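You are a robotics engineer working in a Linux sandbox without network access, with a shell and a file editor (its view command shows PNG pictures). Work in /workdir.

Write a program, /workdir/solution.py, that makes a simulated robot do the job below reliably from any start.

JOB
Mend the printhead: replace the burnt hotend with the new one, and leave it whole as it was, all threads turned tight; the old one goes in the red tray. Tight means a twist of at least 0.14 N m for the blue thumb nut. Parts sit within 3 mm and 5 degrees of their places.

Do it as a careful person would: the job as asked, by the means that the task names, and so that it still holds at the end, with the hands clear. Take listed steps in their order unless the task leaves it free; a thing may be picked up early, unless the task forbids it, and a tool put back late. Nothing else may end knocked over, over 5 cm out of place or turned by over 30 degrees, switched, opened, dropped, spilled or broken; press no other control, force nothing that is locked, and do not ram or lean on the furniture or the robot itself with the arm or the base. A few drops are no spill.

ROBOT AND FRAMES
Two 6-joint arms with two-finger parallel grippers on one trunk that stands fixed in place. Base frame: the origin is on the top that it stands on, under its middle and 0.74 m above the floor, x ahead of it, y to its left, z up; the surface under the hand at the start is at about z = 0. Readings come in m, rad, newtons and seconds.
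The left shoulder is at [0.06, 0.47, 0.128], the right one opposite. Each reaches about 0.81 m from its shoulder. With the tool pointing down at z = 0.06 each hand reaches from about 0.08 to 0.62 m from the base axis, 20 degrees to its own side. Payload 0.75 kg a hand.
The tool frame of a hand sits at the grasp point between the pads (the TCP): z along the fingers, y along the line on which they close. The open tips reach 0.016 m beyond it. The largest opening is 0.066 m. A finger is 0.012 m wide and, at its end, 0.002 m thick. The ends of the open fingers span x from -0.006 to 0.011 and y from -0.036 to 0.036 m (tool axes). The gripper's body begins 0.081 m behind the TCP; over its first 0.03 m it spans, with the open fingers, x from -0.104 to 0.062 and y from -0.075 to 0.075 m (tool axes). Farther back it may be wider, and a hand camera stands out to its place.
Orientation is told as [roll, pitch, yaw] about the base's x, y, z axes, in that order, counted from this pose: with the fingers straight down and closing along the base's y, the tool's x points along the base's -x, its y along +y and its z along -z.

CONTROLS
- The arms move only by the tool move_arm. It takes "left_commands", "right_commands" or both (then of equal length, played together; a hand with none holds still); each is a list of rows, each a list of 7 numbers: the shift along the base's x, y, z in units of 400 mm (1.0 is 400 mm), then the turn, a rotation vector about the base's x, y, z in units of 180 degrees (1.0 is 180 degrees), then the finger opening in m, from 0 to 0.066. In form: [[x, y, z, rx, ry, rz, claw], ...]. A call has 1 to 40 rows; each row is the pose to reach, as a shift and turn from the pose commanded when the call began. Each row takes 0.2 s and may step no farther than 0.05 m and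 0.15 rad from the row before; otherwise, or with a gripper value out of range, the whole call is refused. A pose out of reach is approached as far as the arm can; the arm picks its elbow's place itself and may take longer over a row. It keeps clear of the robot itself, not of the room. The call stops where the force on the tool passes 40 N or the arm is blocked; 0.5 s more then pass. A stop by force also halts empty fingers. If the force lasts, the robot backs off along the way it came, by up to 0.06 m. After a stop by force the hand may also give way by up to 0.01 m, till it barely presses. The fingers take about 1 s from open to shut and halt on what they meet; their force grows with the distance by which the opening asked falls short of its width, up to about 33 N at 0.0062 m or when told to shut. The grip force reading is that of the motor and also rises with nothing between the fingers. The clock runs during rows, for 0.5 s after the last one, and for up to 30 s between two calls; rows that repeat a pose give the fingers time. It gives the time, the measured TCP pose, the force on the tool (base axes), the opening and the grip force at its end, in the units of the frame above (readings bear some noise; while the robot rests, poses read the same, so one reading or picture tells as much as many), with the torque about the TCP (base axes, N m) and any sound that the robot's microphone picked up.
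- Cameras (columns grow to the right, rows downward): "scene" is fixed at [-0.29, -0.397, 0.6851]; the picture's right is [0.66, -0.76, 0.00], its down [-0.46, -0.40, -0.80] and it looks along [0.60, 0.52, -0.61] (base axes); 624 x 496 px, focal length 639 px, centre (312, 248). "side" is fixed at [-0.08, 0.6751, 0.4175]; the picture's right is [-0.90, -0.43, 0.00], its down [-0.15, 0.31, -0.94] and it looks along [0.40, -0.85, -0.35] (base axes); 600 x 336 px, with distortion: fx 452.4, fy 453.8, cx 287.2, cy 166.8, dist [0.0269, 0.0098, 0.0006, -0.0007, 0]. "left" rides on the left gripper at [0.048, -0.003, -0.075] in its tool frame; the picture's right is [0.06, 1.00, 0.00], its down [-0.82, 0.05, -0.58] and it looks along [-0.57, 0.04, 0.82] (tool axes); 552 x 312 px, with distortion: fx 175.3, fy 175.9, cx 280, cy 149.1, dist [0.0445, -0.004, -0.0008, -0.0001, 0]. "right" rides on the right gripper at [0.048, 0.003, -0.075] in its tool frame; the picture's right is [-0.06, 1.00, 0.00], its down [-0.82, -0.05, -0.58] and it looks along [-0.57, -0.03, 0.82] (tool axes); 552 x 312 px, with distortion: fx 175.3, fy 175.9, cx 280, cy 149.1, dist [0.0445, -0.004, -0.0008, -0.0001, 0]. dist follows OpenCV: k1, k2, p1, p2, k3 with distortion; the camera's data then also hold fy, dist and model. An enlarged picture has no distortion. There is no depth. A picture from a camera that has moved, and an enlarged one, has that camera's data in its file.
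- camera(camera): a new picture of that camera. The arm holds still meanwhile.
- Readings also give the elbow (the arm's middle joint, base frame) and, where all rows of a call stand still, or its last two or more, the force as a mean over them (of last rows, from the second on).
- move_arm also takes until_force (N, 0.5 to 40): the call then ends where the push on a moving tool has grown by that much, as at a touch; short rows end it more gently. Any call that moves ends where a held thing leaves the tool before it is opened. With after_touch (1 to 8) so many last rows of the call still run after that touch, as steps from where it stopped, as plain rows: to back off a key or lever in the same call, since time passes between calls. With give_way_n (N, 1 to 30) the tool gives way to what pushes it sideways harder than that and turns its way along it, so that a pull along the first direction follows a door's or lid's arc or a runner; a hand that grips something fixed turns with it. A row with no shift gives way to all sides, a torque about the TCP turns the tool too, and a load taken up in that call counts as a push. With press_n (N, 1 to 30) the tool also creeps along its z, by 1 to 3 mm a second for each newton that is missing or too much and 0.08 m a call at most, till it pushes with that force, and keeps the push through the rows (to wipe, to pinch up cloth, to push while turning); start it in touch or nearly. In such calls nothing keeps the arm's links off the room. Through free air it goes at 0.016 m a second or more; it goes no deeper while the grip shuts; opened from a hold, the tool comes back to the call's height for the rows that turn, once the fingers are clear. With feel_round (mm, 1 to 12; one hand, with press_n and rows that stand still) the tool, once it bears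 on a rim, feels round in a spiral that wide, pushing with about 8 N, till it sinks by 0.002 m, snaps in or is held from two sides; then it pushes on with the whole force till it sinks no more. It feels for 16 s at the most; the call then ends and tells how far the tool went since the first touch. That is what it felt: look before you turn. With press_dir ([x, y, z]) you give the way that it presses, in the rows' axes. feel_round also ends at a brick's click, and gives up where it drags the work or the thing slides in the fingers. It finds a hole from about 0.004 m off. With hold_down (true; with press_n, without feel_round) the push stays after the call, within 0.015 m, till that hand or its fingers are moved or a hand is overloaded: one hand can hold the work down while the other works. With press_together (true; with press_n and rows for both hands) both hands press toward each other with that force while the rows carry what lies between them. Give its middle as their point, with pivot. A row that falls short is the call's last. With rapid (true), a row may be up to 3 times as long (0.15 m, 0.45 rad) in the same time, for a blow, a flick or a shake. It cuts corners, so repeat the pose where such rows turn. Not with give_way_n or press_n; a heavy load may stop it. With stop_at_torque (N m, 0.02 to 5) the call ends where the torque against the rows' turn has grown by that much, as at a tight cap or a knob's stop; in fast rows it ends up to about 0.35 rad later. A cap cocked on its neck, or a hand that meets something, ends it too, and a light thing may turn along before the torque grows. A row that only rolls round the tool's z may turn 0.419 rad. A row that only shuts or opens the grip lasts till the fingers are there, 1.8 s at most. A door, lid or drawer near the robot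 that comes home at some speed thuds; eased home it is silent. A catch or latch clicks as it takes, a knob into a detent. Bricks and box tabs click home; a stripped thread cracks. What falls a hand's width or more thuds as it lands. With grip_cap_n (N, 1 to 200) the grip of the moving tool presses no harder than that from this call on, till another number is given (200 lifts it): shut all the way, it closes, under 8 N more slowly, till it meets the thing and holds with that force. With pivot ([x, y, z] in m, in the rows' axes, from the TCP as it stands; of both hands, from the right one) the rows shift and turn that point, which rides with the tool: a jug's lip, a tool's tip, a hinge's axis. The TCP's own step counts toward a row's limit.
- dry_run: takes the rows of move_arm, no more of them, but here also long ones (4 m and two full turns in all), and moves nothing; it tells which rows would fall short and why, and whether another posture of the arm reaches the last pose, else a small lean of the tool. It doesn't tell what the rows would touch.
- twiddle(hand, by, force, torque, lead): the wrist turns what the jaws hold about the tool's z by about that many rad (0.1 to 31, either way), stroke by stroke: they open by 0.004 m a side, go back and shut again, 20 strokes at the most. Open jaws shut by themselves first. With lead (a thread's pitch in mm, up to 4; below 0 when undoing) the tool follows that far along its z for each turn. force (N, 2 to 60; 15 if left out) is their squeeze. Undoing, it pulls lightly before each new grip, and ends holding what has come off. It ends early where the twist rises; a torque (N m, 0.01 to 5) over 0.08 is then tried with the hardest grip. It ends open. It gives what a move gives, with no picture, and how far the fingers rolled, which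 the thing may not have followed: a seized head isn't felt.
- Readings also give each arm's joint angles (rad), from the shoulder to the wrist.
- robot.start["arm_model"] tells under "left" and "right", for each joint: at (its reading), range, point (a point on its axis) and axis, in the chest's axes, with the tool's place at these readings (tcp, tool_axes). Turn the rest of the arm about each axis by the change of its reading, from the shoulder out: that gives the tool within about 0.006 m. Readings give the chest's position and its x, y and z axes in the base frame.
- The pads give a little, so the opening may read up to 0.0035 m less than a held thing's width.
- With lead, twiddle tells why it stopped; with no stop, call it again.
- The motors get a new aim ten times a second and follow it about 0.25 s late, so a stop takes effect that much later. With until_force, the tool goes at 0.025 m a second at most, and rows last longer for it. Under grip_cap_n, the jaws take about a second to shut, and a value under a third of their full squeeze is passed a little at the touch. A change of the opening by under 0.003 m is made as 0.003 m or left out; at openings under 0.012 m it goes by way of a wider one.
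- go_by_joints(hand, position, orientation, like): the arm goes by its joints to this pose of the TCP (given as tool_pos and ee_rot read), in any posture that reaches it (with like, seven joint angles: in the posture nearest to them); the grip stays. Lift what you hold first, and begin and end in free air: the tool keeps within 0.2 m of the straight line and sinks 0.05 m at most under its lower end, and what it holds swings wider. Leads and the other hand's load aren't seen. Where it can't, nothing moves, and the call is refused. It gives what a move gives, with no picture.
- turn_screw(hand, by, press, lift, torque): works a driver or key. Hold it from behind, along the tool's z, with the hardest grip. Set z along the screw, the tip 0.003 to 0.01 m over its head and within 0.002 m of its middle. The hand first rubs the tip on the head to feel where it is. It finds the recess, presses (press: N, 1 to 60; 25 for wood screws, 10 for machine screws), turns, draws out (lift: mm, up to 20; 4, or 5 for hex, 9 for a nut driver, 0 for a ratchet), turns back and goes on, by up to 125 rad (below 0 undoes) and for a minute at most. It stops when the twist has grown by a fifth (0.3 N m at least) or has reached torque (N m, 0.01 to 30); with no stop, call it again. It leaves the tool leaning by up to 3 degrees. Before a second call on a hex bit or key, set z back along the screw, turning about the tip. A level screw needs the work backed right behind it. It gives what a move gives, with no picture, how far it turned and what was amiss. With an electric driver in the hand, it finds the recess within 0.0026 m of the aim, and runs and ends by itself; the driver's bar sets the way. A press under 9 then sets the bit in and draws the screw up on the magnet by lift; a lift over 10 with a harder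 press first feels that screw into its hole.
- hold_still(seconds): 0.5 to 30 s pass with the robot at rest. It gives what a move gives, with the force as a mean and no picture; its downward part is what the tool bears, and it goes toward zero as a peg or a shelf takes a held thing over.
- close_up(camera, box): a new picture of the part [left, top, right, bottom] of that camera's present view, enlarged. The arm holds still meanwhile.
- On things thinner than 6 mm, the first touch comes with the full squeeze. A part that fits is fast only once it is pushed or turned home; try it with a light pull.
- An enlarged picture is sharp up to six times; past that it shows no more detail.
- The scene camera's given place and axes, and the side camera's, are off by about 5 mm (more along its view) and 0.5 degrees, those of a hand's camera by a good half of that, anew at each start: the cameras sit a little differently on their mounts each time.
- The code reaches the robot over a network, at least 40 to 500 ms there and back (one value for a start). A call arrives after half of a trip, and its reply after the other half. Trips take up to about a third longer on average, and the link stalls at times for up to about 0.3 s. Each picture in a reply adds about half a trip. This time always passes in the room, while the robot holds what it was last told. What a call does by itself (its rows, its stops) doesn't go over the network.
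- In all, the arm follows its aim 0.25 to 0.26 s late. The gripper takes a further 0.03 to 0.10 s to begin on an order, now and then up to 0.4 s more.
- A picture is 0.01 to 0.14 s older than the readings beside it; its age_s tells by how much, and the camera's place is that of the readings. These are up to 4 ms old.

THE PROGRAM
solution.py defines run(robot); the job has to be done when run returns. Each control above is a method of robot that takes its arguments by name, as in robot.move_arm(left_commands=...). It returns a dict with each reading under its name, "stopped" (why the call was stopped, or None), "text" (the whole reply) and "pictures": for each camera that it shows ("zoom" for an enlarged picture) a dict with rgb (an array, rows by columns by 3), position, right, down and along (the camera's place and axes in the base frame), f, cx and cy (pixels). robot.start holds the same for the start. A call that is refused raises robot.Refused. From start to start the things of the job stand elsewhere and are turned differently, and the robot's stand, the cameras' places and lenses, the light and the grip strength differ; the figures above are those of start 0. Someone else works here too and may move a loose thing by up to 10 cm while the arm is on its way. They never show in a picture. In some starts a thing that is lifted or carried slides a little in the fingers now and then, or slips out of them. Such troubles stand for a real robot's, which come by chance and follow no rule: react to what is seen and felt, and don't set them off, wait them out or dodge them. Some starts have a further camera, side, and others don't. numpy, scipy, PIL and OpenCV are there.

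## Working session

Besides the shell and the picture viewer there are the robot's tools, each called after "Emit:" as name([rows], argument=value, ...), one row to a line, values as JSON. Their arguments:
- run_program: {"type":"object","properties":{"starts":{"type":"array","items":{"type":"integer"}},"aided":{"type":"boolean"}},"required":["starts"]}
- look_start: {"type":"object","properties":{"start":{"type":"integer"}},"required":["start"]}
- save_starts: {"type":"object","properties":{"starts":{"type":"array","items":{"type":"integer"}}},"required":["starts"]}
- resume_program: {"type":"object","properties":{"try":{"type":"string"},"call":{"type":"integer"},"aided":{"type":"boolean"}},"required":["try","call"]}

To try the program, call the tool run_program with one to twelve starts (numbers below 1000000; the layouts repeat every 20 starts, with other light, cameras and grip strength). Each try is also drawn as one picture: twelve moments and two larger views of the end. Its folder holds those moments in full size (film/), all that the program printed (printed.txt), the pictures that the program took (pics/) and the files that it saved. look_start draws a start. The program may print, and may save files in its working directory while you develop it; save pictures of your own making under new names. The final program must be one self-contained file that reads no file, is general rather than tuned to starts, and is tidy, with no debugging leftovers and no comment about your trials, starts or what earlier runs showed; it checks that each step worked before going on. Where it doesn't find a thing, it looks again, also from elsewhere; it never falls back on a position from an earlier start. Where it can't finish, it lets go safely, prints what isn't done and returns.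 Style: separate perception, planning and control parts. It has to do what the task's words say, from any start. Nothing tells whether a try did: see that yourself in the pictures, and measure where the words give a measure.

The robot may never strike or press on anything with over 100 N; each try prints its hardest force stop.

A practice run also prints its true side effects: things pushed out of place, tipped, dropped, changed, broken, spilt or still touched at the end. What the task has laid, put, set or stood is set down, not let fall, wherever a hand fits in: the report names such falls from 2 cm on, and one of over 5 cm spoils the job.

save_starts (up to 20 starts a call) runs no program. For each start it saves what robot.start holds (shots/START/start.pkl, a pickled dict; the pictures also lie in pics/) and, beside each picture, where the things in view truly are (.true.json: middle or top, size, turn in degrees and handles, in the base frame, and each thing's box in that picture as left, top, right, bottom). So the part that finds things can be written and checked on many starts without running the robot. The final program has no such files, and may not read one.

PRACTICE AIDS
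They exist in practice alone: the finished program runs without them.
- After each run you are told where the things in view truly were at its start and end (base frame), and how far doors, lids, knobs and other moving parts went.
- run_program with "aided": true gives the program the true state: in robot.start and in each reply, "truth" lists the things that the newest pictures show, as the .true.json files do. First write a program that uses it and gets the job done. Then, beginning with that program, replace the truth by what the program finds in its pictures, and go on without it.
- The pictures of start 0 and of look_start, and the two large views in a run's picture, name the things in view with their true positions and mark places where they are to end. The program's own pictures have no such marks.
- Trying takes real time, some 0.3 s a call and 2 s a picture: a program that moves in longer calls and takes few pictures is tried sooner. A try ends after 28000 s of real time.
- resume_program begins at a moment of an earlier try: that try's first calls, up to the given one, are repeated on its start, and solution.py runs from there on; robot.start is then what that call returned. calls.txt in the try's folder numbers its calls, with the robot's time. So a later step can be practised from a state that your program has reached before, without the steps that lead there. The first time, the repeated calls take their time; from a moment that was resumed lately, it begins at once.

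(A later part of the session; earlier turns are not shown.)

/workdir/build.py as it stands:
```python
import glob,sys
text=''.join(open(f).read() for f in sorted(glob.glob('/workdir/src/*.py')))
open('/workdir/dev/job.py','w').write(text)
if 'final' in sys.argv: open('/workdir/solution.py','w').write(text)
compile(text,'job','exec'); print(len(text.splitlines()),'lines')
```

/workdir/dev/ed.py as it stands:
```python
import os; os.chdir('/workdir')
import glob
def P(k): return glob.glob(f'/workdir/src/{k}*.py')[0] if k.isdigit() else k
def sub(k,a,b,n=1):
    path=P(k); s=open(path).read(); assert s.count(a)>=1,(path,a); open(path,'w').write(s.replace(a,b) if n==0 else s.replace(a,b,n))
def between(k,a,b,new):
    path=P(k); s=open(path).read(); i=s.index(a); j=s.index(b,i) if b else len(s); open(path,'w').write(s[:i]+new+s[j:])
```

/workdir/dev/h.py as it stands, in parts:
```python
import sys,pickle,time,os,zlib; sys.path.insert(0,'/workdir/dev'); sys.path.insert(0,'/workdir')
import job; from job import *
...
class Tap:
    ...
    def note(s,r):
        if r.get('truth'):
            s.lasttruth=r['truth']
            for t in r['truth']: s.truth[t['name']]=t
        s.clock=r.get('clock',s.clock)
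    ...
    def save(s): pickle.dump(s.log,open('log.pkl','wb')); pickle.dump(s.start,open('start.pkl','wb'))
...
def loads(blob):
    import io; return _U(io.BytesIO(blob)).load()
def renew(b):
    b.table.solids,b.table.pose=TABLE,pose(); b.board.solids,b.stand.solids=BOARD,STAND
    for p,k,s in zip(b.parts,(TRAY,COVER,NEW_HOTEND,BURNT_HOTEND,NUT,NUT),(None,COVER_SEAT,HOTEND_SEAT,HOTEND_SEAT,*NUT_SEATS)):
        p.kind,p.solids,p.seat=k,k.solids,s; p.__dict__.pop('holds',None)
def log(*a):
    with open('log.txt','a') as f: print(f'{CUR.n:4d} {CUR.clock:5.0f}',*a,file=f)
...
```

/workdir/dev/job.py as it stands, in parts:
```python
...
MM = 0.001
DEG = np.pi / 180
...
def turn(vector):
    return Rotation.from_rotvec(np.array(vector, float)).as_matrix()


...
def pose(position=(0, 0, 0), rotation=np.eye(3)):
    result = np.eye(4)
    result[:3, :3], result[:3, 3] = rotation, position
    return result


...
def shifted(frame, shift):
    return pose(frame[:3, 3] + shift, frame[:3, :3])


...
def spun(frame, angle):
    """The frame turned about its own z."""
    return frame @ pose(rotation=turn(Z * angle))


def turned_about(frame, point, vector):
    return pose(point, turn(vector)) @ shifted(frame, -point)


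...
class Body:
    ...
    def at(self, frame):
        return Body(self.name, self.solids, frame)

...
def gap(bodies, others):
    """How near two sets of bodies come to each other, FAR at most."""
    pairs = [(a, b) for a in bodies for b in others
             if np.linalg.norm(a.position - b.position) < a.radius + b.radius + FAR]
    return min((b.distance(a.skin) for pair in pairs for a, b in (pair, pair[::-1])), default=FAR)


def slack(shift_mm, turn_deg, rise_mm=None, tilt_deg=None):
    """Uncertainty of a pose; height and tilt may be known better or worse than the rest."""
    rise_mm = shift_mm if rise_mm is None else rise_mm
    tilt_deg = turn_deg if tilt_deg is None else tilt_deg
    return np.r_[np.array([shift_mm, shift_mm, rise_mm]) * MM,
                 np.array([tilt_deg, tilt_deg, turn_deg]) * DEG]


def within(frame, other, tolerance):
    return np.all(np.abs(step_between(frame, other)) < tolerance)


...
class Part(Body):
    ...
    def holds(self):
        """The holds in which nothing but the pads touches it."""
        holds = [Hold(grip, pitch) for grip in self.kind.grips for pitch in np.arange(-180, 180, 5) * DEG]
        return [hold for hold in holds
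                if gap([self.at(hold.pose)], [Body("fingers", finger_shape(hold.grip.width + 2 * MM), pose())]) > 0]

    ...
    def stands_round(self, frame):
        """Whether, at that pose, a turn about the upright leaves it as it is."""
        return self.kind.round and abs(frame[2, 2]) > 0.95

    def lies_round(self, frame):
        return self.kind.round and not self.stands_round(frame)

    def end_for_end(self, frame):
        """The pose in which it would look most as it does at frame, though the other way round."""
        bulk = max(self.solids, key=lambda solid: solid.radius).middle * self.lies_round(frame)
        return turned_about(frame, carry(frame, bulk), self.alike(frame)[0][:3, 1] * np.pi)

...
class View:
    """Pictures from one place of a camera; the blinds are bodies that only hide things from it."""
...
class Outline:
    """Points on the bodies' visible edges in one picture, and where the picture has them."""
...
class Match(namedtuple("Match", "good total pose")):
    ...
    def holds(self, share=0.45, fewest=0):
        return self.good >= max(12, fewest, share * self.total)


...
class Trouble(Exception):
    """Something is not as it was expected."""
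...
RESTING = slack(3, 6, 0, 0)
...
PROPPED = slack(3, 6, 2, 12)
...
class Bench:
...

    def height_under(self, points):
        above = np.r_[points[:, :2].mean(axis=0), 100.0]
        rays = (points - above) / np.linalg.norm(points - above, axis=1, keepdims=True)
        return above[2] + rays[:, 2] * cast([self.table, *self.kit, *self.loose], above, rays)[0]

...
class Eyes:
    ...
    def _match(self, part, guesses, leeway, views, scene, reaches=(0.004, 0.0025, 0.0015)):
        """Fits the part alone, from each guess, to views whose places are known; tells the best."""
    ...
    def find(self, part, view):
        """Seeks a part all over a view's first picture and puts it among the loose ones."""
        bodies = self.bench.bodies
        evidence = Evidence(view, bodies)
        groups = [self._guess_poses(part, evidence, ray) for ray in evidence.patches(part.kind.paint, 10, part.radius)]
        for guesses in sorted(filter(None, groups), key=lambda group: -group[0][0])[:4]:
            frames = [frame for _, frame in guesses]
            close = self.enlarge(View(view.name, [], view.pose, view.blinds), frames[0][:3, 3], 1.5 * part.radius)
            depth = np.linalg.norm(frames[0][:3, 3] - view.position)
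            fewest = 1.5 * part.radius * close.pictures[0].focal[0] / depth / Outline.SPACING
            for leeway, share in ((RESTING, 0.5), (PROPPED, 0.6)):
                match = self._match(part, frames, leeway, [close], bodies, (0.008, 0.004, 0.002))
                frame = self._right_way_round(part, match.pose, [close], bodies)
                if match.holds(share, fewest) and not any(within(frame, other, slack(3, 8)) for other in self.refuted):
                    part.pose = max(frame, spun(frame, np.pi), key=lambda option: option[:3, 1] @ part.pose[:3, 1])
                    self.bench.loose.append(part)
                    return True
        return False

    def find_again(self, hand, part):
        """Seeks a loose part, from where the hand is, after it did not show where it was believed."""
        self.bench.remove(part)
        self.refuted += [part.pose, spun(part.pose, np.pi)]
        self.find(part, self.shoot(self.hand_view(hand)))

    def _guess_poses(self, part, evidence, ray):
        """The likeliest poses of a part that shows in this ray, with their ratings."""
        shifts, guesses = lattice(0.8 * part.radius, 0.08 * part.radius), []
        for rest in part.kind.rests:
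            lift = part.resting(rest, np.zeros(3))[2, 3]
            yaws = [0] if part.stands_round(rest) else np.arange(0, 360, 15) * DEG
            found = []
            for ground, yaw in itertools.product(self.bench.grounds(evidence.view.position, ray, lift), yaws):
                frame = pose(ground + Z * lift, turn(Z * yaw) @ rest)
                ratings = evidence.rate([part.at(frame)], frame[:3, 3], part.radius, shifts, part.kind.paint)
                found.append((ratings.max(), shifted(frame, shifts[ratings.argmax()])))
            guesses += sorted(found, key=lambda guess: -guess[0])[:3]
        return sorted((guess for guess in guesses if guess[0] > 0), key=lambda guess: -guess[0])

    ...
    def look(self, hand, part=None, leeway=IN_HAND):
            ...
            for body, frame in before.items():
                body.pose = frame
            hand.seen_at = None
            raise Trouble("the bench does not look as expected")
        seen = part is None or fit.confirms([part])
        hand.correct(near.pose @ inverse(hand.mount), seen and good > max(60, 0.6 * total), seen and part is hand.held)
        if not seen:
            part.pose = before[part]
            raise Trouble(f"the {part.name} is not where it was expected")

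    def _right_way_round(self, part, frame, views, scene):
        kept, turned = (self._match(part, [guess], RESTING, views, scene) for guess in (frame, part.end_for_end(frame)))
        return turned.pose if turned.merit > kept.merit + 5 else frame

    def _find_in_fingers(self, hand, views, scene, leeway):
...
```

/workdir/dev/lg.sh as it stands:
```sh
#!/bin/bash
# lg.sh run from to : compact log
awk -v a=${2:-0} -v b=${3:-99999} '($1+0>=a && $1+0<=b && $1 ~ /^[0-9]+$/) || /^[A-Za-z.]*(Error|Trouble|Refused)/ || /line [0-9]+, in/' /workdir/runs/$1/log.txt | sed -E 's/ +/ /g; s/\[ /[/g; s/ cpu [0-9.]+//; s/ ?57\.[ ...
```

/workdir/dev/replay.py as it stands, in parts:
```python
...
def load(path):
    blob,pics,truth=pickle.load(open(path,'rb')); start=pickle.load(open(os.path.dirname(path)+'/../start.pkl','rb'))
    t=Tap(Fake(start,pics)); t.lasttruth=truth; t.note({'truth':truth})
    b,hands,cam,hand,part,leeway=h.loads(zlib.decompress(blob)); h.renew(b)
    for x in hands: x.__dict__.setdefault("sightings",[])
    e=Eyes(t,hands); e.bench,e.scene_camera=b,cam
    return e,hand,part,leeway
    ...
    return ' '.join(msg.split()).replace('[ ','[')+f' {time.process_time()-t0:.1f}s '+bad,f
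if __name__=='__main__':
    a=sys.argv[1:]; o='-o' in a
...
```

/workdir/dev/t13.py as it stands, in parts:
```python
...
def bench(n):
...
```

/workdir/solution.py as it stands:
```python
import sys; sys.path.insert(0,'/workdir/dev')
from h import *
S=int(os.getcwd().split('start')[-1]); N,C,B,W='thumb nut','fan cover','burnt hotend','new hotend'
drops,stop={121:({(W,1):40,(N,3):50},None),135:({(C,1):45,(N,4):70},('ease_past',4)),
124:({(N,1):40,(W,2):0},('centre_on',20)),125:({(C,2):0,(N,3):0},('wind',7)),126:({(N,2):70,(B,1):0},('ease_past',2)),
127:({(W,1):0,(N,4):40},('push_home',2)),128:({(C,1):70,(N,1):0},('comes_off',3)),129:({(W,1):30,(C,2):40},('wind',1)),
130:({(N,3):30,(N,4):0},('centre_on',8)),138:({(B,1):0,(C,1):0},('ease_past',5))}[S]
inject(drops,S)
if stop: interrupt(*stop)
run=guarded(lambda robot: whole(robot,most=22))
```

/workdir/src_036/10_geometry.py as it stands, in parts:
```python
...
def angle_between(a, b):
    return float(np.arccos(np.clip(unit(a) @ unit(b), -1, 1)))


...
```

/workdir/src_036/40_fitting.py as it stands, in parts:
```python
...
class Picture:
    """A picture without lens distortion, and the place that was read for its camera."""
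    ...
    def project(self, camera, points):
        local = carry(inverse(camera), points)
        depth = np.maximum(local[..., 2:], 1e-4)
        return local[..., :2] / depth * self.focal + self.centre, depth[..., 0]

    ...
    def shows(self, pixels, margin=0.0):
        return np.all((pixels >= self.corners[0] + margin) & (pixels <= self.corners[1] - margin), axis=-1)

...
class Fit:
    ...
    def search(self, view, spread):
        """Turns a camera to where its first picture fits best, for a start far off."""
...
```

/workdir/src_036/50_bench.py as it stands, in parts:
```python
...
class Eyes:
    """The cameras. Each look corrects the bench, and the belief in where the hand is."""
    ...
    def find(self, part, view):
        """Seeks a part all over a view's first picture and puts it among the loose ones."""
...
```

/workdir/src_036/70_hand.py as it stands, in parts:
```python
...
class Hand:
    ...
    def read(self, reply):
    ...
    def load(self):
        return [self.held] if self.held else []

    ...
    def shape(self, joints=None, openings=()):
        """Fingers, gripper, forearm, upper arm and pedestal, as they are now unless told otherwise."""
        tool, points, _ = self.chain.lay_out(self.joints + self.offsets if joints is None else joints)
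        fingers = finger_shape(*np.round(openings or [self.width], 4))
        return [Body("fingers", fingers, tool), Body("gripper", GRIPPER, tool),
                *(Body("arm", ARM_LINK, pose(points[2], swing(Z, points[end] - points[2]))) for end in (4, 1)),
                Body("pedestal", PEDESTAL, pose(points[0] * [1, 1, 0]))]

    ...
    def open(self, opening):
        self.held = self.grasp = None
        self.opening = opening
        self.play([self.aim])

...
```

```bash
cd /workdir; for s in 135 125 138; do echo "--- $s"; dev/lg.sh 036_start$s | awk '/DROP cover|DROP fan/{f=1} f' | grep -v find_seated | head -34; done
```

```text
--- 135
 255 383 DROP fan cover [37.3 111.7 164.2] z[16. 37.3 40.5]
 257 387 TROUBLE injected drop
 261 395 <recover>
 264 395 <gone> nut
 269 395 <find> fan cover scene True [217.5 193.6 29.6] [16.9 -16.1 -52.3]
 275 395 <find> nut scene False [232.3 179.2 18.2] [-0. 0.2]
 280 395 <find> nut scene False [232.3 179.2 18.2] [-0. 0.2]
 282 422 l (96/110) corr 2.4 w65.7
 285 422 <find> nut left False [232.3 179.2 18.2] [-0. 0.2]
 287 430 l (139/158) corr 1.1 w65.7
 288 430 <find> nut left False [232.3 179.2 18.2] [-0. 0.2]
 290 433 l (72/100) corr 1.7 w65.7
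 292 433 <find> nut left False [232.3 179.2 18.2] [-0. 0.2]
 294 440 l (163/179) corr 0.8 w65.7
 295 440 <find> nut left False [232.3 179.2 18.2] [-0. 0.2]
 297 449 l (77/83) corr 0.7 w65.7
 298 449 <find> nut left False [232.3 179.2 18.2] [-0. 0.2]
 302 460 r (128/149) corr 7.0 w45.0
 304 464 r (107/139) corr 0.6 w66.0
 305 464 <find> nut right False [232.3 179.2 18.2] [-0. 0.2]
 307 470 r (82/82) corr 0.6 w66.0
 308 470 <find> nut right False [232.3 179.2 18.2] [-0. 0.2]
 310 476 r (80/81) corr 2.1 w66.0
 311 476 <find> nut right False [232.3 179.2 18.2] [-0. 0.2]
 313 479 r (101/123) corr 7.7 w66.0
 315 479 <find> nut right False [232.3 179.2 18.2] [-0. 0.2]
 317 488 r (73/74) corr 1.5 w66.0
 318 488 <find> nut right False [232.3 179.2 18.2] [-0. 0.2]
 319 494 TROUBLE the nut is not in sight
 321 494 <recover>
 332 494 <find> nut scene False [232.3 179.2 18.2] [-0. 0.2]
 337 494 <find> nut scene False [232.3 179.2 18.2] [-0. 0.2]
 339 516 l (93/110) corr 2.7 w65.7
 342 516 <find> nut left False [232.3 179.2 18.2] [-0. 0.2]
--- 125
 465 842 DROP fan cover [34.9 71.3 137.3] z[0.4 -1.4]
 467 847 TROUBLE injected drop
 471 854 <recover>
 479 854 <find> fan cover scene False [288.6 134.5 148.9] [0.4 -1.3]
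 481 854 <find> fan cover scene False [288.6 134.5 148.9] [0.4 -1.3]
 483 882 l (165/202) corr 5.6 w66.0
 485 882 <find> fan cover left False [288.6 134.5 148.9] [0.4 -1.3]
 487 893 l (120/168) corr 0.4 w66.0
 489 893 <find> fan cover left False [288.6 134.5 148.9] [0.4 -1.3]
 491 901 l (135/186) corr 0.3 w66.0
 493 901 <find> fan cover left True [297.2 121.7 26.8] [22. 13.3 51.2]
 494 910 == build_in fan cover
 494 910 <reach> left fan cover lean 27 wrist az 31 cam down open 40
 499 953 TROUBLE the fan cover is not where it was expected
 499 953 l (209/343) corr 3.9 | fan cover [(0/187)/(0/68)] at [44.8 58. 15.2] z[21.7 13.5 51.3] T[41 64 27] y-105 t42 tool [-2.7 -16.4 48.3] w40.0
 502 953 <find> fan cover left False [297.2 121.7 26.8] [22. 13.3 51.2]
 502 953 TROUBLE the fan cover is not where it was expected
 506 977 <recover>
 514 977 <find> fan cover scene False [297.2 121.7 26.8] [22. 13.3 51.2]
 516 977 <find> fan cover scene False [297.2 121.7 26.8] [22. 13.3 51.2]
 518 1006 l (162/206) corr 0.5 w66.0
 520 1006 <find> fan cover left False [297.2 121.7 26.8] [22. 13.3 51.2]
 522 1017 l (122/166) corr 0.1 w66.0
 524 1017 <find> fan cover left False [297.2 121.7 26.8] [22. 13.3 51.2]
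 526 1025 l (134/187) corr 0.3 w66.0
 528 1025 <find> fan cover left False [297.2 121.7 26.8] [22. 13.3 51.2]
 530 1034 l (121/175) corr 10.7 w66.0
 532 1034 <find> fan cover left True [305.9 105.8 26.8] [24.4 17.6 48.8]
 533 1044 == build_in fan cover
 533 1044 <reach> left fan cover lean 21 wrist az 75 cam up open 46
 537 1080 TROUBLE the fan cover is not where it was expected
 537 1080 l (265/404) corr 4.6 | fan cover [(0/151)/(0/65)] at [53.7 42.2 15.3] z[24. 17.9 48.9] T[41 64 27] y-105 t42 tool [-20.1 12.6 63. ] w46.0
 540 1080 <find> fan cover left False [305.9 105.8 26.8] [24.4 17.6 48.8]
 540 1080 TROUBLE the fan cover is not where it was expected
--- 138
 244 430 DROP fan cover [42.1 77.4 131.1] z[-7. -1.5 56.9]
 246 434 TROUBLE injected drop
 250 442 <recover>
 258 442 <find> fan cover scene False [327.9 95.3 143.2] [-7. -1.5 56.9]
 260 442 <find> fan cover scene False [327.9 95.3 143.2] [-7. -1.5 56.9]
 262 469 l (132/164) corr 1.6 w65.9
 264 469 <find> fan cover left False [327.9 95.3 143.2] [-7. -1.5 56.9]
 266 477 l (81/97) corr 1.8 w65.9
 267 477 <find> fan cover left False [327.9 95.3 143.2] [-7. -1.5 56.9]
 269 486 l (79/100) corr 3.1 w65.9
 271 486 <find> fan cover left False [327.9 95.3 143.2] [-7. -1.5 56.9]
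 273 497 l (142/191) corr 1.4 w65.9
 275 497 <find> fan cover left False [327.9 95.3 143.2] [-7. -1.5 56.9]
 277 504 l (11/11) corr 0.6 w65.9
 278 504 <find> fan cover left False [327.9 95.3 143.2] [-7. -1.5 56.9]
 281 520 r (180/209) corr 0.2 w65.5
 283 520 <find> fan cover right False [327.9 95.3 143.2] [-7. -1.5 56.9]
 285 528 r (117/153) corr 0.5 w65.5
 287 528 <find> fan cover right False [327.9 95.3 143.2] [-7. -1.5 56.9]
 289 537 r (111/133) corr 1.8 w65.5
 290 537 <find> fan cover right False [327.9 95.3 143.2] [-7. -1.5 56.9]
 292 541 r (113/121) corr 4.3 w65.5
 293 541 <find> fan cover right False [327.9 95.3 143.2] [-7. -1.5 56.9]
 295 546 r (94/125) corr 2.8 w65.5
 296 546 <find> fan cover right False [327.9 95.3 143.2] [-7. -1.5 56.9]
 297 552 TROUBLE the fan cover is not in sight
 299 552 <recover>
 307 552 <find> fan cover scene False [327.9 95.3 143.2] [-7. -1.5 56.9]
 309 552 <find> fan cover scene False [327.9 95.3 143.2] [-7. -1.5 56.9]
 311 579 l (133/166) corr 0.1 w65.9
 313 579 <find> fan cover left False [327.9 95.3 143.2] [-7. -1.5 56.9]
 315 587 l (85/99) corr 0.6 w65.9
 316 587 <find> fan cover left False [327.9 95.3 143.2] [-7. -1.5 56.9]
 318 596 l (67/101) corr 1.8 w65.9
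```

```bash
cd /workdir; python3 - <<'E'
from PIL import Image
ims=[Image.open(f'runs/036_start{s}/film.png') for s in (135,125,124)]
o=Image.new('RGB',(640*3,400))
for k,i in enumerate(ims): o.paste(i.crop((0,600,640,1000)),(640*k,0))
o.save('view/ends036.png')
E
```

```text
(no output)
```

View /workdir/view/ends036.png

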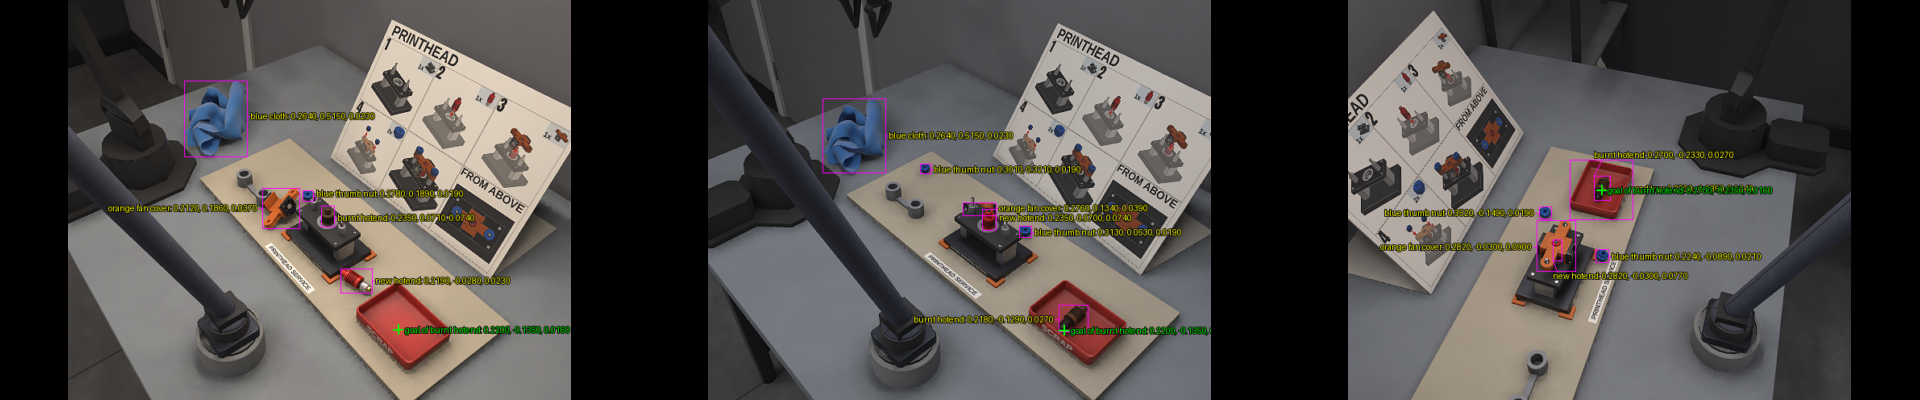

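```bash
cd /workdir; dev/lg.sh 036_start124 | awk '/DROP nut/{f=1} f' | grep -v "find_seated.*False" | sed -n '1,4p'; dev/lg.sh 036_start124 | awk '/== screw_on/{f=1} f' | grep -v "find_seated.*False" | grep -v "^ *[0-9]* [0-9]* <wind>" | cut -c1-150 | awk 'NR<75'
```

```text
 100 166 DROP nut [37.5 -98.9 158.1] z[-19.8 -31.3 43.7]
 102 171 TROUBLE injected drop
 106 179 <recover>
 114 179 <find> nut scene True [336.7 -106.6 22.2] [-56.4 -10.2 0. ]
 563 980 == screw_on nut
 563 980 <reach> right nut lean 5 wrist az -0 cam down open 34
 568 1025 r (207/246) corr 1.6 | nut [(90/122)/(23/27)] at [48.3 -77.8 9. ] z[57.2 3.9 0.2] T[50 -78 10] y-56 t160 tool [4.3 -0.9 53.1] w34.5
 568 1025 TROUBLE the nut does not lie as it seemed to
 572 1040 <recover>
 578 1040 == screw_on nut
 578 1040 <reach> right nut lean 0 wrist az 169 cam down open 43
 582 1082 r (166/203) corr 0.6 | nut [(90/117)/(33/40)] at [52.1 -77.9 8. ] z[-57.2 2.6 0.8] T[50 -78 10] y-56 t160 tool [-0.1 -1.4 56.7] w43.5
 582 1082 TROUBLE the nut does not lie as it seemed to
 585 1090 <recover>
 591 1090 == screw_on nut
 591 1090 <reach> right nut lean 6 wrist az -1 cam down open 34
 596 1137 r (215/261) corr 0.9 | nut [(90/138)/(30/35)] at [52.4 -77.7 7.9] z[-57.3 -0.8 -0. ] T[50 -78 10] y-56 t160 tool [10.4 3.2 51. ] w34.5
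 603 1146 r (188/232) corr 1.1 | nut [(109/144)/(9/14)] at [52.5 -78. 8.3] z[-57.3 -0.5 -1.1] T[50 -78 10] y-56 t160 tool [5.1 2.2 20.8] w34.3
 616 1162 r (160/161) corr 1.0 | nut [(97/116)/(5/10)] at [43.6 -92.8 14.5] z[-53.1 20.4 -7.1] T[42 -92 17] y-58 t159 tool [2.9 0.7 12.8] w21.2
 620 1178 r (64/66) corr 0.8 | nut [(91/97)/(37/43)] at [69. -172.8 52. ] z[20.2 2.7 -53.6] T[69 -172 52] y-157 t157 tool [0.9 0.7 11.1] w21.2
 620 1178 TROUBLE the nut slid in the fingers
 624 1187 r (129/135) corr 1.8 | nut [(94/103)/(33/35)] at [65. -176.2 128.9] z[19.5 1. -53.9] T[65 -176 129] y-157 t158 tool [0.9 0.8 11. ] w21.2
 626 1187 <recover>
 632 1192 == screw_on nut
 632 1192 TROUBLE neither hand can move the nut
 636 1226 r (153/165) corr 0.5 | nut [(94/100)/(38/43)] at [60.7 -177.5 131.4] z[18.8 1. -54.1] T[60 -178 131] y-157 t158 tool [0.9 0.8 11.1] w21.2
 638 1226 <recover>
 644 1231 == screw_on nut
 644 1231 TROUBLE neither hand can move the nut
 648 1265 r (147/161) corr 0.3 | nut [(93/102)/(38/43)] at [56.2 -179.6 133.2] z[18.5 0.8 -54.2] T[56 -180 133] y-156 t159 tool [0.9 0.8 11.1] w21.2
 650 1265 <recover>
 656 1270 == screw_on nut
 656 1270 TROUBLE neither hand can move the nut
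 660 1304 r (144/150) corr 0.3 | nut [(90/98)/(41/44)] at [50.7 -182.8 129.9] z[17.5 -0. -54.6] T[50 -183 130] y-156 t160 tool [0.9 0.8 11. ] w21.2
 662 1304 <recover>
 668 1309 == screw_on nut
 672 1345 r (167/194) corr 1.0 | nut [(93/110)/(40/50)] at [-20.9 -100.] z[15.8 -1.5 -55.1] T[-21 -100 58] y-140 t161 tool [0.8 0.8 11.3] w21.2
 677 1351 r (134/158) corr 0.8 | nut [(103/113)/(38/43)] at [-18.2 -96. 16.5] z[16.6 -0.9 -54.8] T[-18 -96 16] y-141 t160 tool [0.7 0.8 11.2] w21.2
 681 1356 r (132/154) corr 0.4 | nut [(106/115)/(37/44)] at [-17.1 -96. 9.2] z[16.8 -0.4 -54.8] T[-17 -96 9] y-140 t161 tool [0.7 0.7 11. ] w21.2
 686 1362 r (190/227) corr 0.6 | nut [(106/121)/(39/46)] at [-14.8 -95.5 6.5] z[15.7 -0.3 -55.1] T[-14 -95 7] y-141 t180 tool [4. -3.1 45. ] w35.2
 691 1370 <reach> right nut lean 24 wrist az -12 cam up open 34
 695 1409 r (167/185) corr 0.5 | nut [(119/123)/(37/42)] at [-14.4 -95.6 6.1] z[14.1 -0.3 -55.5] T[-14 -95 7] y-141 t180 tool [-19.5 0.2 51.4] w35.2
 700 1415 r (102/147) corr 0.4 | nut [(125/132)/(35/41)] at [-14.5 -95.6 6.1] z[12.9 -0.2 -55.8] T[-14 -95 7] y-141 t180 tool [0.1 -0.6 18.5] w35.2
 706 1422 r (127/176) corr 1.2 | nut [(100/108)/(35/37)] at [-15.6 -97. 23.5] z[10.1 -0. -56.4] T[-16 -96 24] y-141 t180 tool [1.3 -0.1 12.6] w19.6
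 710 1459 r (21/40) corr 4.4 | nut [(101/108)/(50/51)] at [-171.8 10.6 42. ] z[-2. 1.9 -] T[-172 13 46] y-179 t170 tool [1.1 -0.1 12.6] w19.6
 715 1466 r (19/26) corr 2.0 | nut [(82/90)/(47/48)] at [-172.2 13. 1.6] z[-2.7 2.8 -] T[-172 15 4] y-180 t172 tool [1.2 -0. 12.7] w19.6
 719 1470 r (13/20) corr 1.3 | nut [(82/90)/(29/29)] at [-172.1 11.2 -7.2] z[-0.5 0.7 -] T[-172 13 -5] y180 t176 tool [1.3 -0.1 12.4] w19.6
 724 1476 r (0/42) corr 3.2 | nut [(107/108)/(56/56)] at [-172.6 13.1 -9. ] z[0.6 -1.1] T[-172 14 -5] y180 t180 tool [-14.8 2.5 45.7] w33.6
 729 1486 <reach> right nut lean 21 wrist az -41 cam up open 34
 733 1526 r (30/59) corr 2.9 | nut [(127/128)/(55/58)] at [-173.5 12.4 -10.2] z[0.4 -0.7] T[-172 14 -5] y180 t180 tool [-8.5 -3.9 53.5] w33.6
 739 1532 r (13/32) corr 1.5 | nut [(112/115)/(43/46)] at [-172.1 12.2 -10. ] z[0.7 -0.7] T[-172 14 -5] y180 t180 tool [-1.2 0.2 18.4] w33.6
 746 1541 r (11/29) corr 1.2 | nut [(95/108)/(32/41)] at [-171.9 7.8 3.7] z[0.6 0.] T[-171 10 11] y180 t179 tool [0.7 -0.1 15. ] w19.3
 750 1551 r (176/256) corr 1.5 | nut [(104/108)/(43/52)] at [-14.4 -94.6 59.3] z[-0.7 1.6] T[-15 -94 63] y158 t179 tool [0.6 -0. 15. ] w19.3
 755 1558 r (140/205) corr 0.2 | nut [(103/110)/(34/43)] at [-18. -96.6 13.9] z[-0. -0.9] T[-18 -96 18] y158 t179 tool [0.6 -0. 15. ] w19.3
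 759 1562 r (123/174) corr 1.0 | nut [(104/110)/(39/46)] at [-18. -97.8 3. ] z[0.2 0.1] T[-18 -97 7] y158 t180 tool [0.6 -0. 14.9] w19.3
 764 1568 r (109/176) corr 1.2 | nut [(107/109)/(38/43)] at [-18.3 -99. 1.5] z[0.2 -0.3] T[-19 -97 7] y158 t180 tool [-10.2 0.3 47.1] w33.4
 769 1576 <reach> right nut lean 0 wrist az -65 cam up open 34
 773 1586 r (122/132) corr 1.4 | nut [(123/128)/(40/46)] at [-18.5 -97.9 2.6] z[0.7 -0.3] T[-19 -97 7] y158 t180 tool [4.2 1. 54.3] w33.4
 780 1595 r (139/159) corr 0.3 | nut [(134/137)/(42/47)] at [-18.6 -97.4 3.2] z[0.7 -0.1] T[-19 -97 7] y158 t180 tool [1.3 -2.6 20.3] w33.4
 786 1601 r (140/161) corr 1.2 | nut [(78/93)/(23/25)] at [-19.2 -99.8 19.8] z[1.5 0.4] T[-19 -99 24] y158 t179 tool [2.7 -0.1 14.4] w19.3
 790 1614 r (297/315) corr 1.3 | nut [(76/94)/(37/47)] at [0.1 -39.5 131.3] z[-0.6 1.3] T[0 -39 135] y-6 t179 tool [2.8 0. 14.3] w19.3
 795 1620 r (200/216) corr 1.1 | nut [(70/93)/(18/20)] at [-0.5 -39.1 111.9] z[0.1 -1.] T[-1 -39 115] y91 t179 tool [3.2 -0.2 13.8] w19.6
 799 1624 r (205/221) corr 0.6 | nut [(77/96)/(18/18)] at [-1. -38.5 106. ] z[-0.3 -0.7] T[-1 -39 109] y91 t178 tool [3.3 -0.2 13.6] w19.6
 808 1634 r (205/222) corr 1.6 | nut [(73/93)/(20/21)] at [-0.4 -38.7 105.3] z[-0.7 -0.6] T[-1 -39 108] y91 t177 tool [3.4 -0.1 13.5] w19.6
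 812 1638 r (206/224) corr 1.7 | nut [(78/95)/(20/21)] at [0.4 -37.2 107.2] z[-1.1 -1.2] T[0 -37 110] y91 t178 tool [3.4 -0.2 13.6] w19.6
 824 1653 r (209/226) corr 0.2 | nut [(72/93)/(19/20)] at [-1.5 -37.5 99.9] z[0.9 1.] T[-2 -37 103] y91 t176 tool [3.2 -0.1 13.9] w19.6
 828 1659 r (205/223) corr 1.1 | nut [(72/92)/(20/20)] at [-0.3 -38.4 97.3] z[1.3 1.3] T[-1 -38 101] y91 t177 tool [3. 0. 14.3] w19.6
 832 1665 r (223/236) corr 1.1 | nut [(80/93)/(27/30)] at [-0. -37.1 97.4] z[-1.6 -8. 56.7] T[0 -37 101] y114 t177 tool [3.2 -0. 14.1] w19.6
 837 1677 r (237/251) corr 0.5 | nut [(122/131)/(27/27)] at [0.3 -37.9 93.8] z[-1.6 -8. 56.7] T[0 -38 97] y115 t180 tool [4. 1.1 18. ] w34.5
 870 1716 r (230/245) corr 0.3 | nut [(121/136)/(25/28)] at [-0.1 -37.9 93.5] z[-1.6 -7.9 56.7] T[-1 -38 97] y138 t180 tool [2. 0. 18.1] w34.5
 903 1756 r (230/242) corr 0.4 | nut [(119/134)/(26/27)] at [0.3 -38.3 93.1] z[-1.6 -7.8 56.7] T[0 -39 97] y161 t180 tool [4.2 -0.6 14.5] w34.3
 934 1793 r (227/241) corr 0.4 | nut [(123/139)/(22/23)] at [0. -38.1 93.4] z[-1.6 -7.8 56.7] T[-1 -38 97] y-175 t180 tool [2.4 -0. 14.6] w34.3
 964 1828 r (229/241) corr 1.0 | nut [(123/139)/(25/25)] at [0.1 -38.2 93.2] z[-1.6 -7.7 56.8] T[-1 -38 97] y-153 t180 tool [2.9 -0.4 15.5] w34.3
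 995 1864 r (225/243) corr 1.0 | nut [(124/137)/(21/22)] at [0. -37.6 93.2] z[-1.7 -7.6 56.8] T[-1 -38 97] y-129 t180 tool [2.8 -2.4 12.9] w34.5
 996 1868 TROUBLE injected after centre_on
1000 1878 <recover>
1006 1878 == screw_on nut
1006 1878 TROUBLE neither hand reaches the nut
```

```bash
cd /workdir; python3 - <<'E'
import re,glob,numpy as np
R=[]
num=r'\[([^\]]*)\]'
for f in sorted(glob.glob('runs/03[2456]_*/log.txt')):
    for l in open(f):
        m=re.search(r'thumb nut \[.*\] at '+num+' z'+num+' T'+num+r' y(\S+) t(\d+) tool '+num+r' w([\d.]+)',l)
        if not m: continue
        p,z,T=(np.array(m.group(k).split(),float) for k in (1,2,3)); t=int(m.group(5)); w=float(m.group(7))
        if w>24 and p[2]<40 and abs(z[2])>54 and (t<18 or t>162) and np.linalg.norm(p[:2]-T[:2])<8:
            R.append((p[2]-T[2],z[2]>0,t<90,f[5:17],l.split()[0],p[2]))
ok=np.array([r[0] for r in R if r[1]==r[2]]); print(len(ok),np.percentile(ok,[0,1,10,50,90,99,100]).round(1))
print('big',[(round(r[0],1),)+r[1:5] for r in R if r[1]==r[2] and abs(r[0])>1.6])
print('wrong',[(round(r[0],1),)+r[1:5] for r in R if r[1]!=r[2]])
E
ls runs/036_start125/finds | sed -n '/^047/,/^054/p' | tr '\n' ' '; ls dev/*.py | tr '\n' ' '; grep -l "finds/" dev/*.py
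```

```text
241 [-1.6 -1.5 -0.9 -0.4  0.4  1.1  3.1]
big [(np.float64(3.1), np.False_, False, '036_start124', '1185')]
wrong [(np.float64(-3.5), np.True_, False, '036_start121', '559'), (np.float64(-2.9), np.True_, False, '036_start121', '572'), (np.float64(-2.7), np.True_, False, '036_start121', '579'), (np.float64(-4.2), np.True_, False, '036_start121', '646'), (np.float64(-4.1), np.True_, False, '036_start121', '655'), (np.float64(-4.0), np.True_, False, '036_start121', '660'), (np.float64(-4.0), np.True_, False, '036_start124', '724'), (np.float64(-5.2), np.True_, False, '036_start124', '733'), (np.float64(-5.0), np.True_, False, '036_start124', '739'), (np.float64(-5.5), np.True_, False, '036_start124', '764'), (np.float64(-4.4), np.True_, False, '036_start124', '773'), (np.float64(-3.8), np.True_, False, '036_start124', '780'), (np.float64(1.5), np.True_, False, '036_start124', '1190')]
0472_still_there.pkl 0473_still_there.pkl 0474_still_there.pkl 0475_still_there.pkl 0476_still_there.pkl 0477_find_seated.pkl 0479_find.pkl 0481_find.pkl 0485_find.pkl 0489_find.pkl 0493_find.pkl 0502_find.pkl 0507_still_there.pkl 0508_still_there.pkl 0509_still_there.pkl 0510_still_there.pkl 0511_still_there.pkl 0512_find_seated.pkl 0514_find.pkl 0516_find.pkl 0520_find.pkl 0524_find.pkl 0528_find.pkl 0532_find.pkl 0540_find.pkl dev/an1.py dev/an2.py dev/an3.py dev/an4.py dev/ba.py dev/calls.py dev/cp.py dev/e1.py dev/e2.py dev/e3.py dev/e4.py dev/e5.py dev/e6.py dev/ed.py dev/h.py dev/job.py dev/kin.py dev/lib.py dev/model.py dev/off.py dev/reg.py dev/replay.py dev/show_r.py dev/simple.py dev/stub.py dev/sup.py dev/t1.py dev/t10.py dev/t11.py dev/t12.py dev/t13.py dev/t14.py dev/t15.py dev/t16.py dev/t17.py dev/t18.py dev/t2.py dev/t20.py dev/t21.py dev/t22.py dev/t23.py dev/t24.py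 dev/t25.py dev/t26.py dev/t27.py dev/t28.py dev/t29.py dev/t3.py dev/t30.py dev/t31.py dev/t32.py dev/t33.py dev/t34.py dev/t35.py dev/t36.py dev/t37.py dev/t38.py dev/t39.py dev/t4.py dev/t40.py dev/t41.py dev/t42.py dev/t43.py dev/t44.py dev/t45.py dev/t46.py dev/t47.py dev/t5.py dev/t50.py dev/t51.py dev/t52.py dev/t6.py dev/t7.py dev/t8.py dev/t9.py dev/x.py dev/h.py
```

```bash
cd /workdir; export OMP_NUM_THREADS=1 OPENBLAS_NUM_THREADS=1; cat > dev/refind.py <<'E'
"""refind.py finds/NNNN_find.pkl ... : re-run logged searches; close-ups are cut from the logged picture unless logged"""
import sys; sys.path.insert(0,'/workdir/dev')
import h; from h import *
def loadf(path):
    blob,pics,truth=pickle.load(open(path,'rb')); start=pickle.load(open(os.path.dirname(path)+'/../start.pkl','rb'))
    class Fake:
        Refused=Exception
    f=Fake(); f.start=start; t=Tap(f); t.lasttruth=truth; t.note({'truth':truth})
    b,hands,cam,refuted,name,a=h.loads(zlib.decompress(blob)); h.renew(b)
    e=Eyes(t,hands); e.bench,e.scene_camera,e.refuted=b,cam,refuted
    zooms=[Picture({**p['zoom'],'rgb':cv2.imdecode(p['zoom']['rgb'],cv2.IMREAD_COLOR)}) for p in pics if 'zoom' in p]
    wide=a[1].pictures[0]
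    def enlarge(view,point,radius):
        import copy
        for z in zooms:
            uv,d=z.project(view.pose,point)
            if z.shows(uv,0.62*z.focal[0]*radius/d): view.pictures.append(z); return view
        uv,d=wide.project(view.pose,point); k=min(6,wide.size[1]/2/(wide.focal[1]*radius/d)); k=max(k,1)
        z=copy.copy(wide); M=np.array([[k,0,wide.size[0]/2-k*uv[0]],[0,k,wide.size[1]/2-k*uv[1]]])
        z.rgb=cv2.warpAffine(wide.rgb,M,tuple(wide.size),flags=cv2.INTER_CUBIC); z.smooth=cv2.GaussianBlur(z.rgb.astype(np.float32),(0,0),.7)
        z.focal=wide.focal*k; z.centre=wide.centre*k+M[:,2]; z.corners=np.array([(0,0),z.size-1],float); view.pictures.append(z); e.faked=True; return view
    e.enlarge=enlarge; e.faked=False
    return e,a,zooms,truth
def one(path):
    e,(part,view),zooms,truth=loadf(path); t0=time.process_time(); r=e.find(part,view); b=e.bench
    T=[t for t in truth or [] if part.name.split()[-1] in t['name'] and part.name.split()[0] in t['name']]
    near=min(T,key=lambda t:np.linalg.norm(part.position-t['centre'])) if T else None
    return f"{path.split('runs/')[-1].replace('/finds','')[:-9]} {part.name} {view.name} {r} {(part.position/MM).round().astype(int) if r else ''} t{angle_between(part.axis,Z)/DEG:.0f} T{(np.array(near['centre'])/MM).astype(int) if near else None} t{near and near['tilt']} {'fake' if e.faked else ''} {time.process_time()-t0:.1f}s"
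if __name__=='__main__':
    from multiprocessing import Pool
    with Pool(2) as Q:
        for r in Q.imap(one,sys.argv[1:]): print(r,flush=True)
E
python3 - <<'E'
import sys; sys.path.insert(0,'/workdir/dev')
from refind import *
ims=[]
for p in ['125/finds/0479','125/finds/0485','125/finds/0489','125/finds/0493','138/finds/0258','138/finds/0264','138/finds/0275','138/finds/0283']:
    e,(part,view),z,t=loadf(f'/workdir/runs/036_start{p}_find.pkl')
    im=z[0].rgb if z else view.pictures[0].rgb
    ims.append(cv2.resize((255*(im/255)**.7).astype(np.uint8),(im.shape[1]*250//im.shape[0],250))[:,:442]); ims[-1]=np.pad(ims[-1],((0,0),(0,442-ims[-1].shape[1]),(0,0)))
    print(p,len(z),[(x['centre'],x['yaw'],x['tilt']) for x in t if 'cover' in x['name']])
Image.fromarray(np.vstack([np.hstack(ims[:4]),np.hstack(ims[4:])])).save('/workdir/view/lean.jpg',quality=90)
E
dev/lg.sh 036_start138 | grep -A6 "fan cover [a-z]* True" | head -12
python3 - <<'E'
import re,glob,numpy as np
R=[]
for f in sorted(glob.glob('/workdir/runs/03[2456]_*/log.txt')):
    L=open(f).read().splitlines(); first=False
    for i,l in enumerate(L):
        if '== screw_on' in l: first=True
        if '<wind>' in l and first:
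            first=False; m=[re.search(r' at \[([^\]]*)\]',x) for x in L[i-2:i]]
            if all(m): R.append((min(float(x.group(1).split()[2])-96.5 for x in m),f[14:26]))
print(len(R),sorted((round(a,1),b) for a,b in R)[:10])
E
```

```text
125/finds/0479 1 [([0.276, 0.134, 0.039], -105.0, 42)]
125/finds/0485 1 [([0.276, 0.134, 0.039], -105.0, 42)]
125/finds/0489 1 [([0.276, 0.134, 0.039], -105.0, 42)]
125/finds/0493 1 [([0.276, 0.134, 0.039], -105.0, 42)]
138/finds/0258 1 [([0.342, 0.098, 0.033], -165.0, 30)]
138/finds/0264 1 [([0.342, 0.098, 0.033], -165.0, 30)]
138/finds/0275 1 [([0.342, 0.098, 0.033], -165.0, 30)]
138/finds/0283 1 [([0.342, 0.098, 0.033], -165.0, 30)]
 431 850 <find> fan cover right True [333.9 108.3 39. ] [-12.6 -55.9 0. ]
 432 861 == scrap burnt hotend
 432 861 <reach> right burnt hotend lean 55 wrist az -90 cam up open 36
 437 877 r (362/410) corr 0.8 | burnt hotend [(55/40)/(16/9)] at [-0.2 -0. 62.6] z[-0.1 -0.] T[0 0 62] y-90 t0 tool [-40.6 1.8 39.1] w35.5
 442 883 r (404/490) corr 0.8 | burnt hotend [(73/48)/(29/19)] at [-0.1 -0.1 62.7] z[0. -0.1] T[0 0 62] y-90 t0 tool [-8.9 -0.8 17.7] w35.5
 448 890 r (335/382) corr 1.5 | burnt hotend [(45/41)/(31/31)] at [-1.5 -2.7 96.3] z[-0.2 0.1] T[-1 -3 96] y-90 t1 tool [-6.8 -0. 15.9] w20.4
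 449 901 DROP burnt hotend [-20.6 -138.9 122.7] z[35.8 -44.3 5.9]
--
 480 959 <find> fan cover left True [345.7 96.3 26.3] [-0. 0.]
 482 970 <find_seated> burnt hotend False
 484 970 <find> burnt hotend scene True [317.1 -94.5 22.9] [-39.7 -41.3 -0. ]
 485 970 <find_seated> nut False
68 [(-3.5, '036_start124'), (-2.7, '036_start124'), (-0.1, '035_start139'), (2.5, '035_start120'), (3.0, '035_start132'), (4.2, '036_start129'), (4.3, '032_start103'), (4.6, '034_start102'), (4.6, '034_start112'), (4.7, '032_start113')]
```

View /workdir/view/lean.jpg

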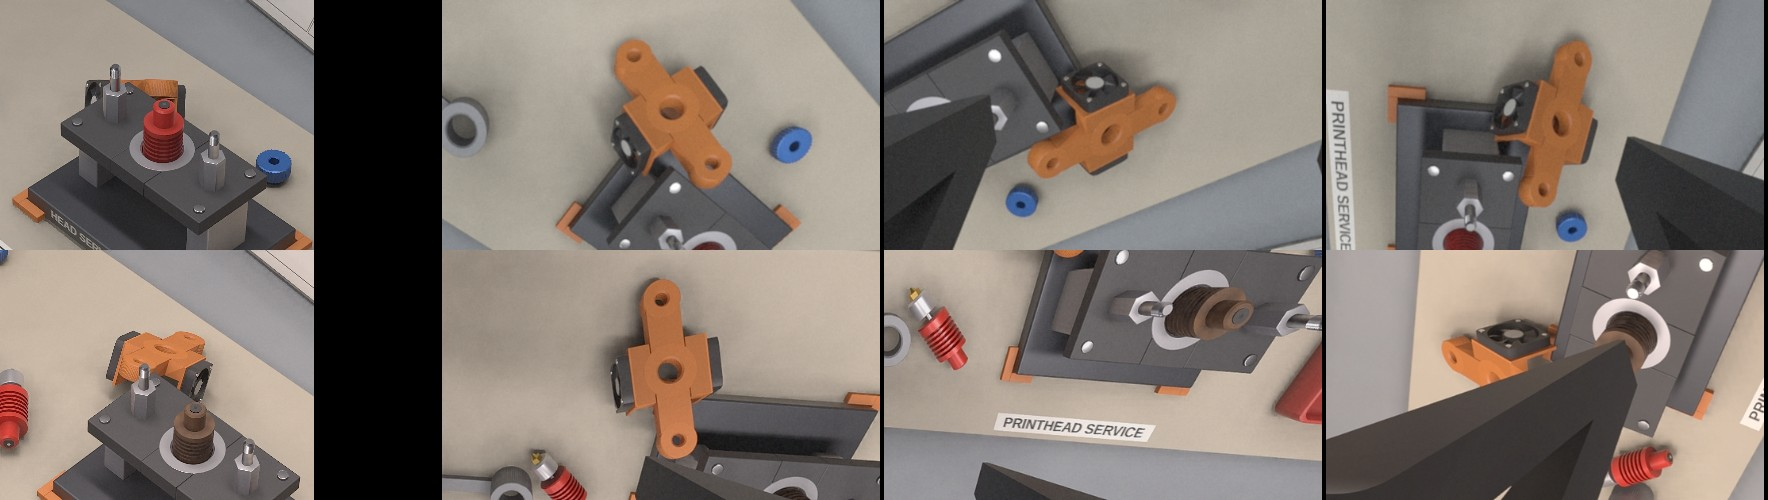

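```bash
cd /workdir; export OMP_NUM_THREADS=1 OPENBLAS_NUM_THREADS=1; for d in runs/03[456]_*; do ls $d/finds/*_find.pkl | head -14; done > /tmp/finds.txt; wc -l /tmp/finds.txt; mkdir -p /tmp/old; cp dev/job.py dev/h.py dev/refind.py /tmp/old/; cd /tmp/old; sed -i "s#/workdir/dev#/tmp/old#" h.py refind.py; (nohup python3 refind.py $(sed 's#^#/workdir/#' /tmp/finds.txt) > /tmp/finds_old.txt 2>&1 &) ; sleep 1; cd /workdir/dev; python3 - <<'E'
from ed import *
between('50','''            frames = [frame for _, frame in guesses]
            close''','    def find_again(','''            frames = [frame for _, frame in guesses]
            close = self.enlarge(View(view.name, [], view.pose, view.blinds), frames[0][:3, 3], 1.5 * part.radius)
            frame = self._identify(part, frames, close)
            if frame is not None and not any(within(frame, other, slack(3, 8)) for other in self.refuted):
                part.pose = max(frame, spun(frame, np.pi), key=lambda option: option[:3, 1] @ part.pose[:3, 1])
                self.bench.loose.append(part)
                return True
        return False

    def _identify(self, part, guesses, view):
        """The pose in which a close-up shows a part, lying much as guessed or propped on something, or None."""
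        def match(frames, leeway):
            return self._match(part, frames, leeway, [view], self.bench.bodies, (0.008, 0.004, 0.002))

        def grounded(frame):
            ray = frame[:3, 3] - view.position
            return shifted(frame, ray * (part.at(best.pose).bottom - part.at(frame).bottom) / ray[2])

        best, share = match(guesses, RESTING), 0.5
        if not best.holds(0.75):
            tilts = [turn(Z * yaw) @ X * angle * DEG for angle in (18, 38) for yaw in np.arange(0, 360, 60) * DEG]
            propped = match([grounded(turned_about(frame, frame[:3, 3], tilt))
                             for frame in (best.pose, *guesses[:2]) for tilt in tilts], PROPPED)
            propped = match([grounded(propped.pose)], PROPPED)
            if propped.merit > best.merit + 12:
                best, share = propped, 0.65
        size = part.radius * view.pictures[0].focal[0] / np.linalg.norm(guesses[0][:3, 3] - view.position)
        if not best.holds(share, 1.5 * size / Outline.SPACING):
            return None
        return self._right_way_round(part, best.pose, [view], self.bench.bodies)

''')
sub('50','''    def _right_way_round(self, part, frame, views, scene):
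''','''    def _right_way_round(self, part, frame, views, scene):
        if part.stands_round(frame):
            return frame
''')
sub('50','''            raise Trouble(f"the {part.name} is not where it was expected")

''','''            raise Trouble(f"the {part.name} is not where it was expected")
        if part in bench.loose and part.stands_round(part.pose):
            bench.settle(part)

''')
sub('50','''    def height_under(''','''    def settle(self, part):
        """Turns over a round part on end, which looks much the same then, if that sets it better on the ground."""
        others = [body for body in self.bodies if body is not part]
        part.pose = min(part.pose, part.end_for_end(part.pose), key=lambda frame: abs(gap([part.at(frame)], others)))

    def height_under(''')
sub('30','.middle * self.lies_round(frame)','.middle * self.kind.round')
E
cd ..; python3 build.py; time python3 dev/refind.py runs/036_start125/finds/04{79,81,85,89,93}_find.pkl runs/036_start125/finds/05{02,20,24,28,32}_find.pkl runs/036_start138/finds/02{58,64,67,71,75,83,86}_find.pkl
```

```text
159 /tmp/finds.txt
2076 lines
036_start125/0479 fan cover scene False  t1 T[276 134  39] t42  10.1s
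036_start125/0481 fan cover scene False  t1 T[276 134  39] t42  10.0s
036_start125/0485 fan cover left True [294 128  40] t43 T[276 134  39] t42  4.5s
036_start125/0489 fan cover left True [294 128  38] t42 T[276 134  39] t42  4.6s
036_start125/0493 fan cover left False  t1 T[276 134  39] t42  5.2s
036_start125/0502 fan cover left True [294 127  39] t43 T[276 134  39] t42  7.0s
036_start125/0520 fan cover left True [294 128  39] t43 T[276 134  39] t42  4.1s
036_start125/0524 fan cover left True [294 128  38] t42 T[276 134  39] t42  4.3s
036_start125/0528 fan cover left True [294 128  38] t43 T[276 134  39] t42  5.4s
036_start125/0532 fan cover left False  t27 T[276 134  39] t42  4.6s
036_start138/0258 fan cover scene False  t7 T[342  98  33] t30  8.5s
036_start138/0264 fan cover left True [343  96  32] t30 T[342  98  33] t30  4.9s
036_start138/0267 fan cover left False  t7 T[342  98  33] t30  0.1s
036_start138/0271 fan cover left False  t7 T[342  98  33] t30  4.7s
036_start138/0275 fan cover left False  t7 T[342  98  33] t30 fake 3.5s
036_start138/0283 fan cover right False  t7 T[342  98  33] t30  4.0smultiprocessing.pool.RemoteTraceback: 
"""
Traceback (most recent call last):
  File "/workdir/dev/refind.py", line 25, in one
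    e,(part,view),zooms,truth=loadf(path); t0=time.process_time(); r=e.find(part,view); b=e.bench
                              ~~~~~^^^^^^
  File "/workdir/dev/refind.py", line 5, in loadf
    blob,pics,truth=pickle.load(open(path,'rb')); start=pickle.load(open(os.path.dirname(path)+'/../start.pkl','rb'))
                                ~~~~^^^^^^^^^^^
FileNotFoundError: [Errno 2] No such file or directory: 'runs/036_start138/finds/0286_find.pkl'
"""

The above exception was the direct cause of the following exception:

Traceback (most recent call last):
  File "/workdir/dev/refind.py", line 32, in <module>
    for r in Q.imap(one,sys.argv[1:]): print(r,flush=True)
             ~~~~~~^^^^^^^^^^^^^^^^^^
FileNotFoundError: [Errno 2] No such file or directory: 'runs/036_start138/finds/0286_find.pkl'

real	1m30.474s
user	1m26.636s
sys	0m0.460s
```

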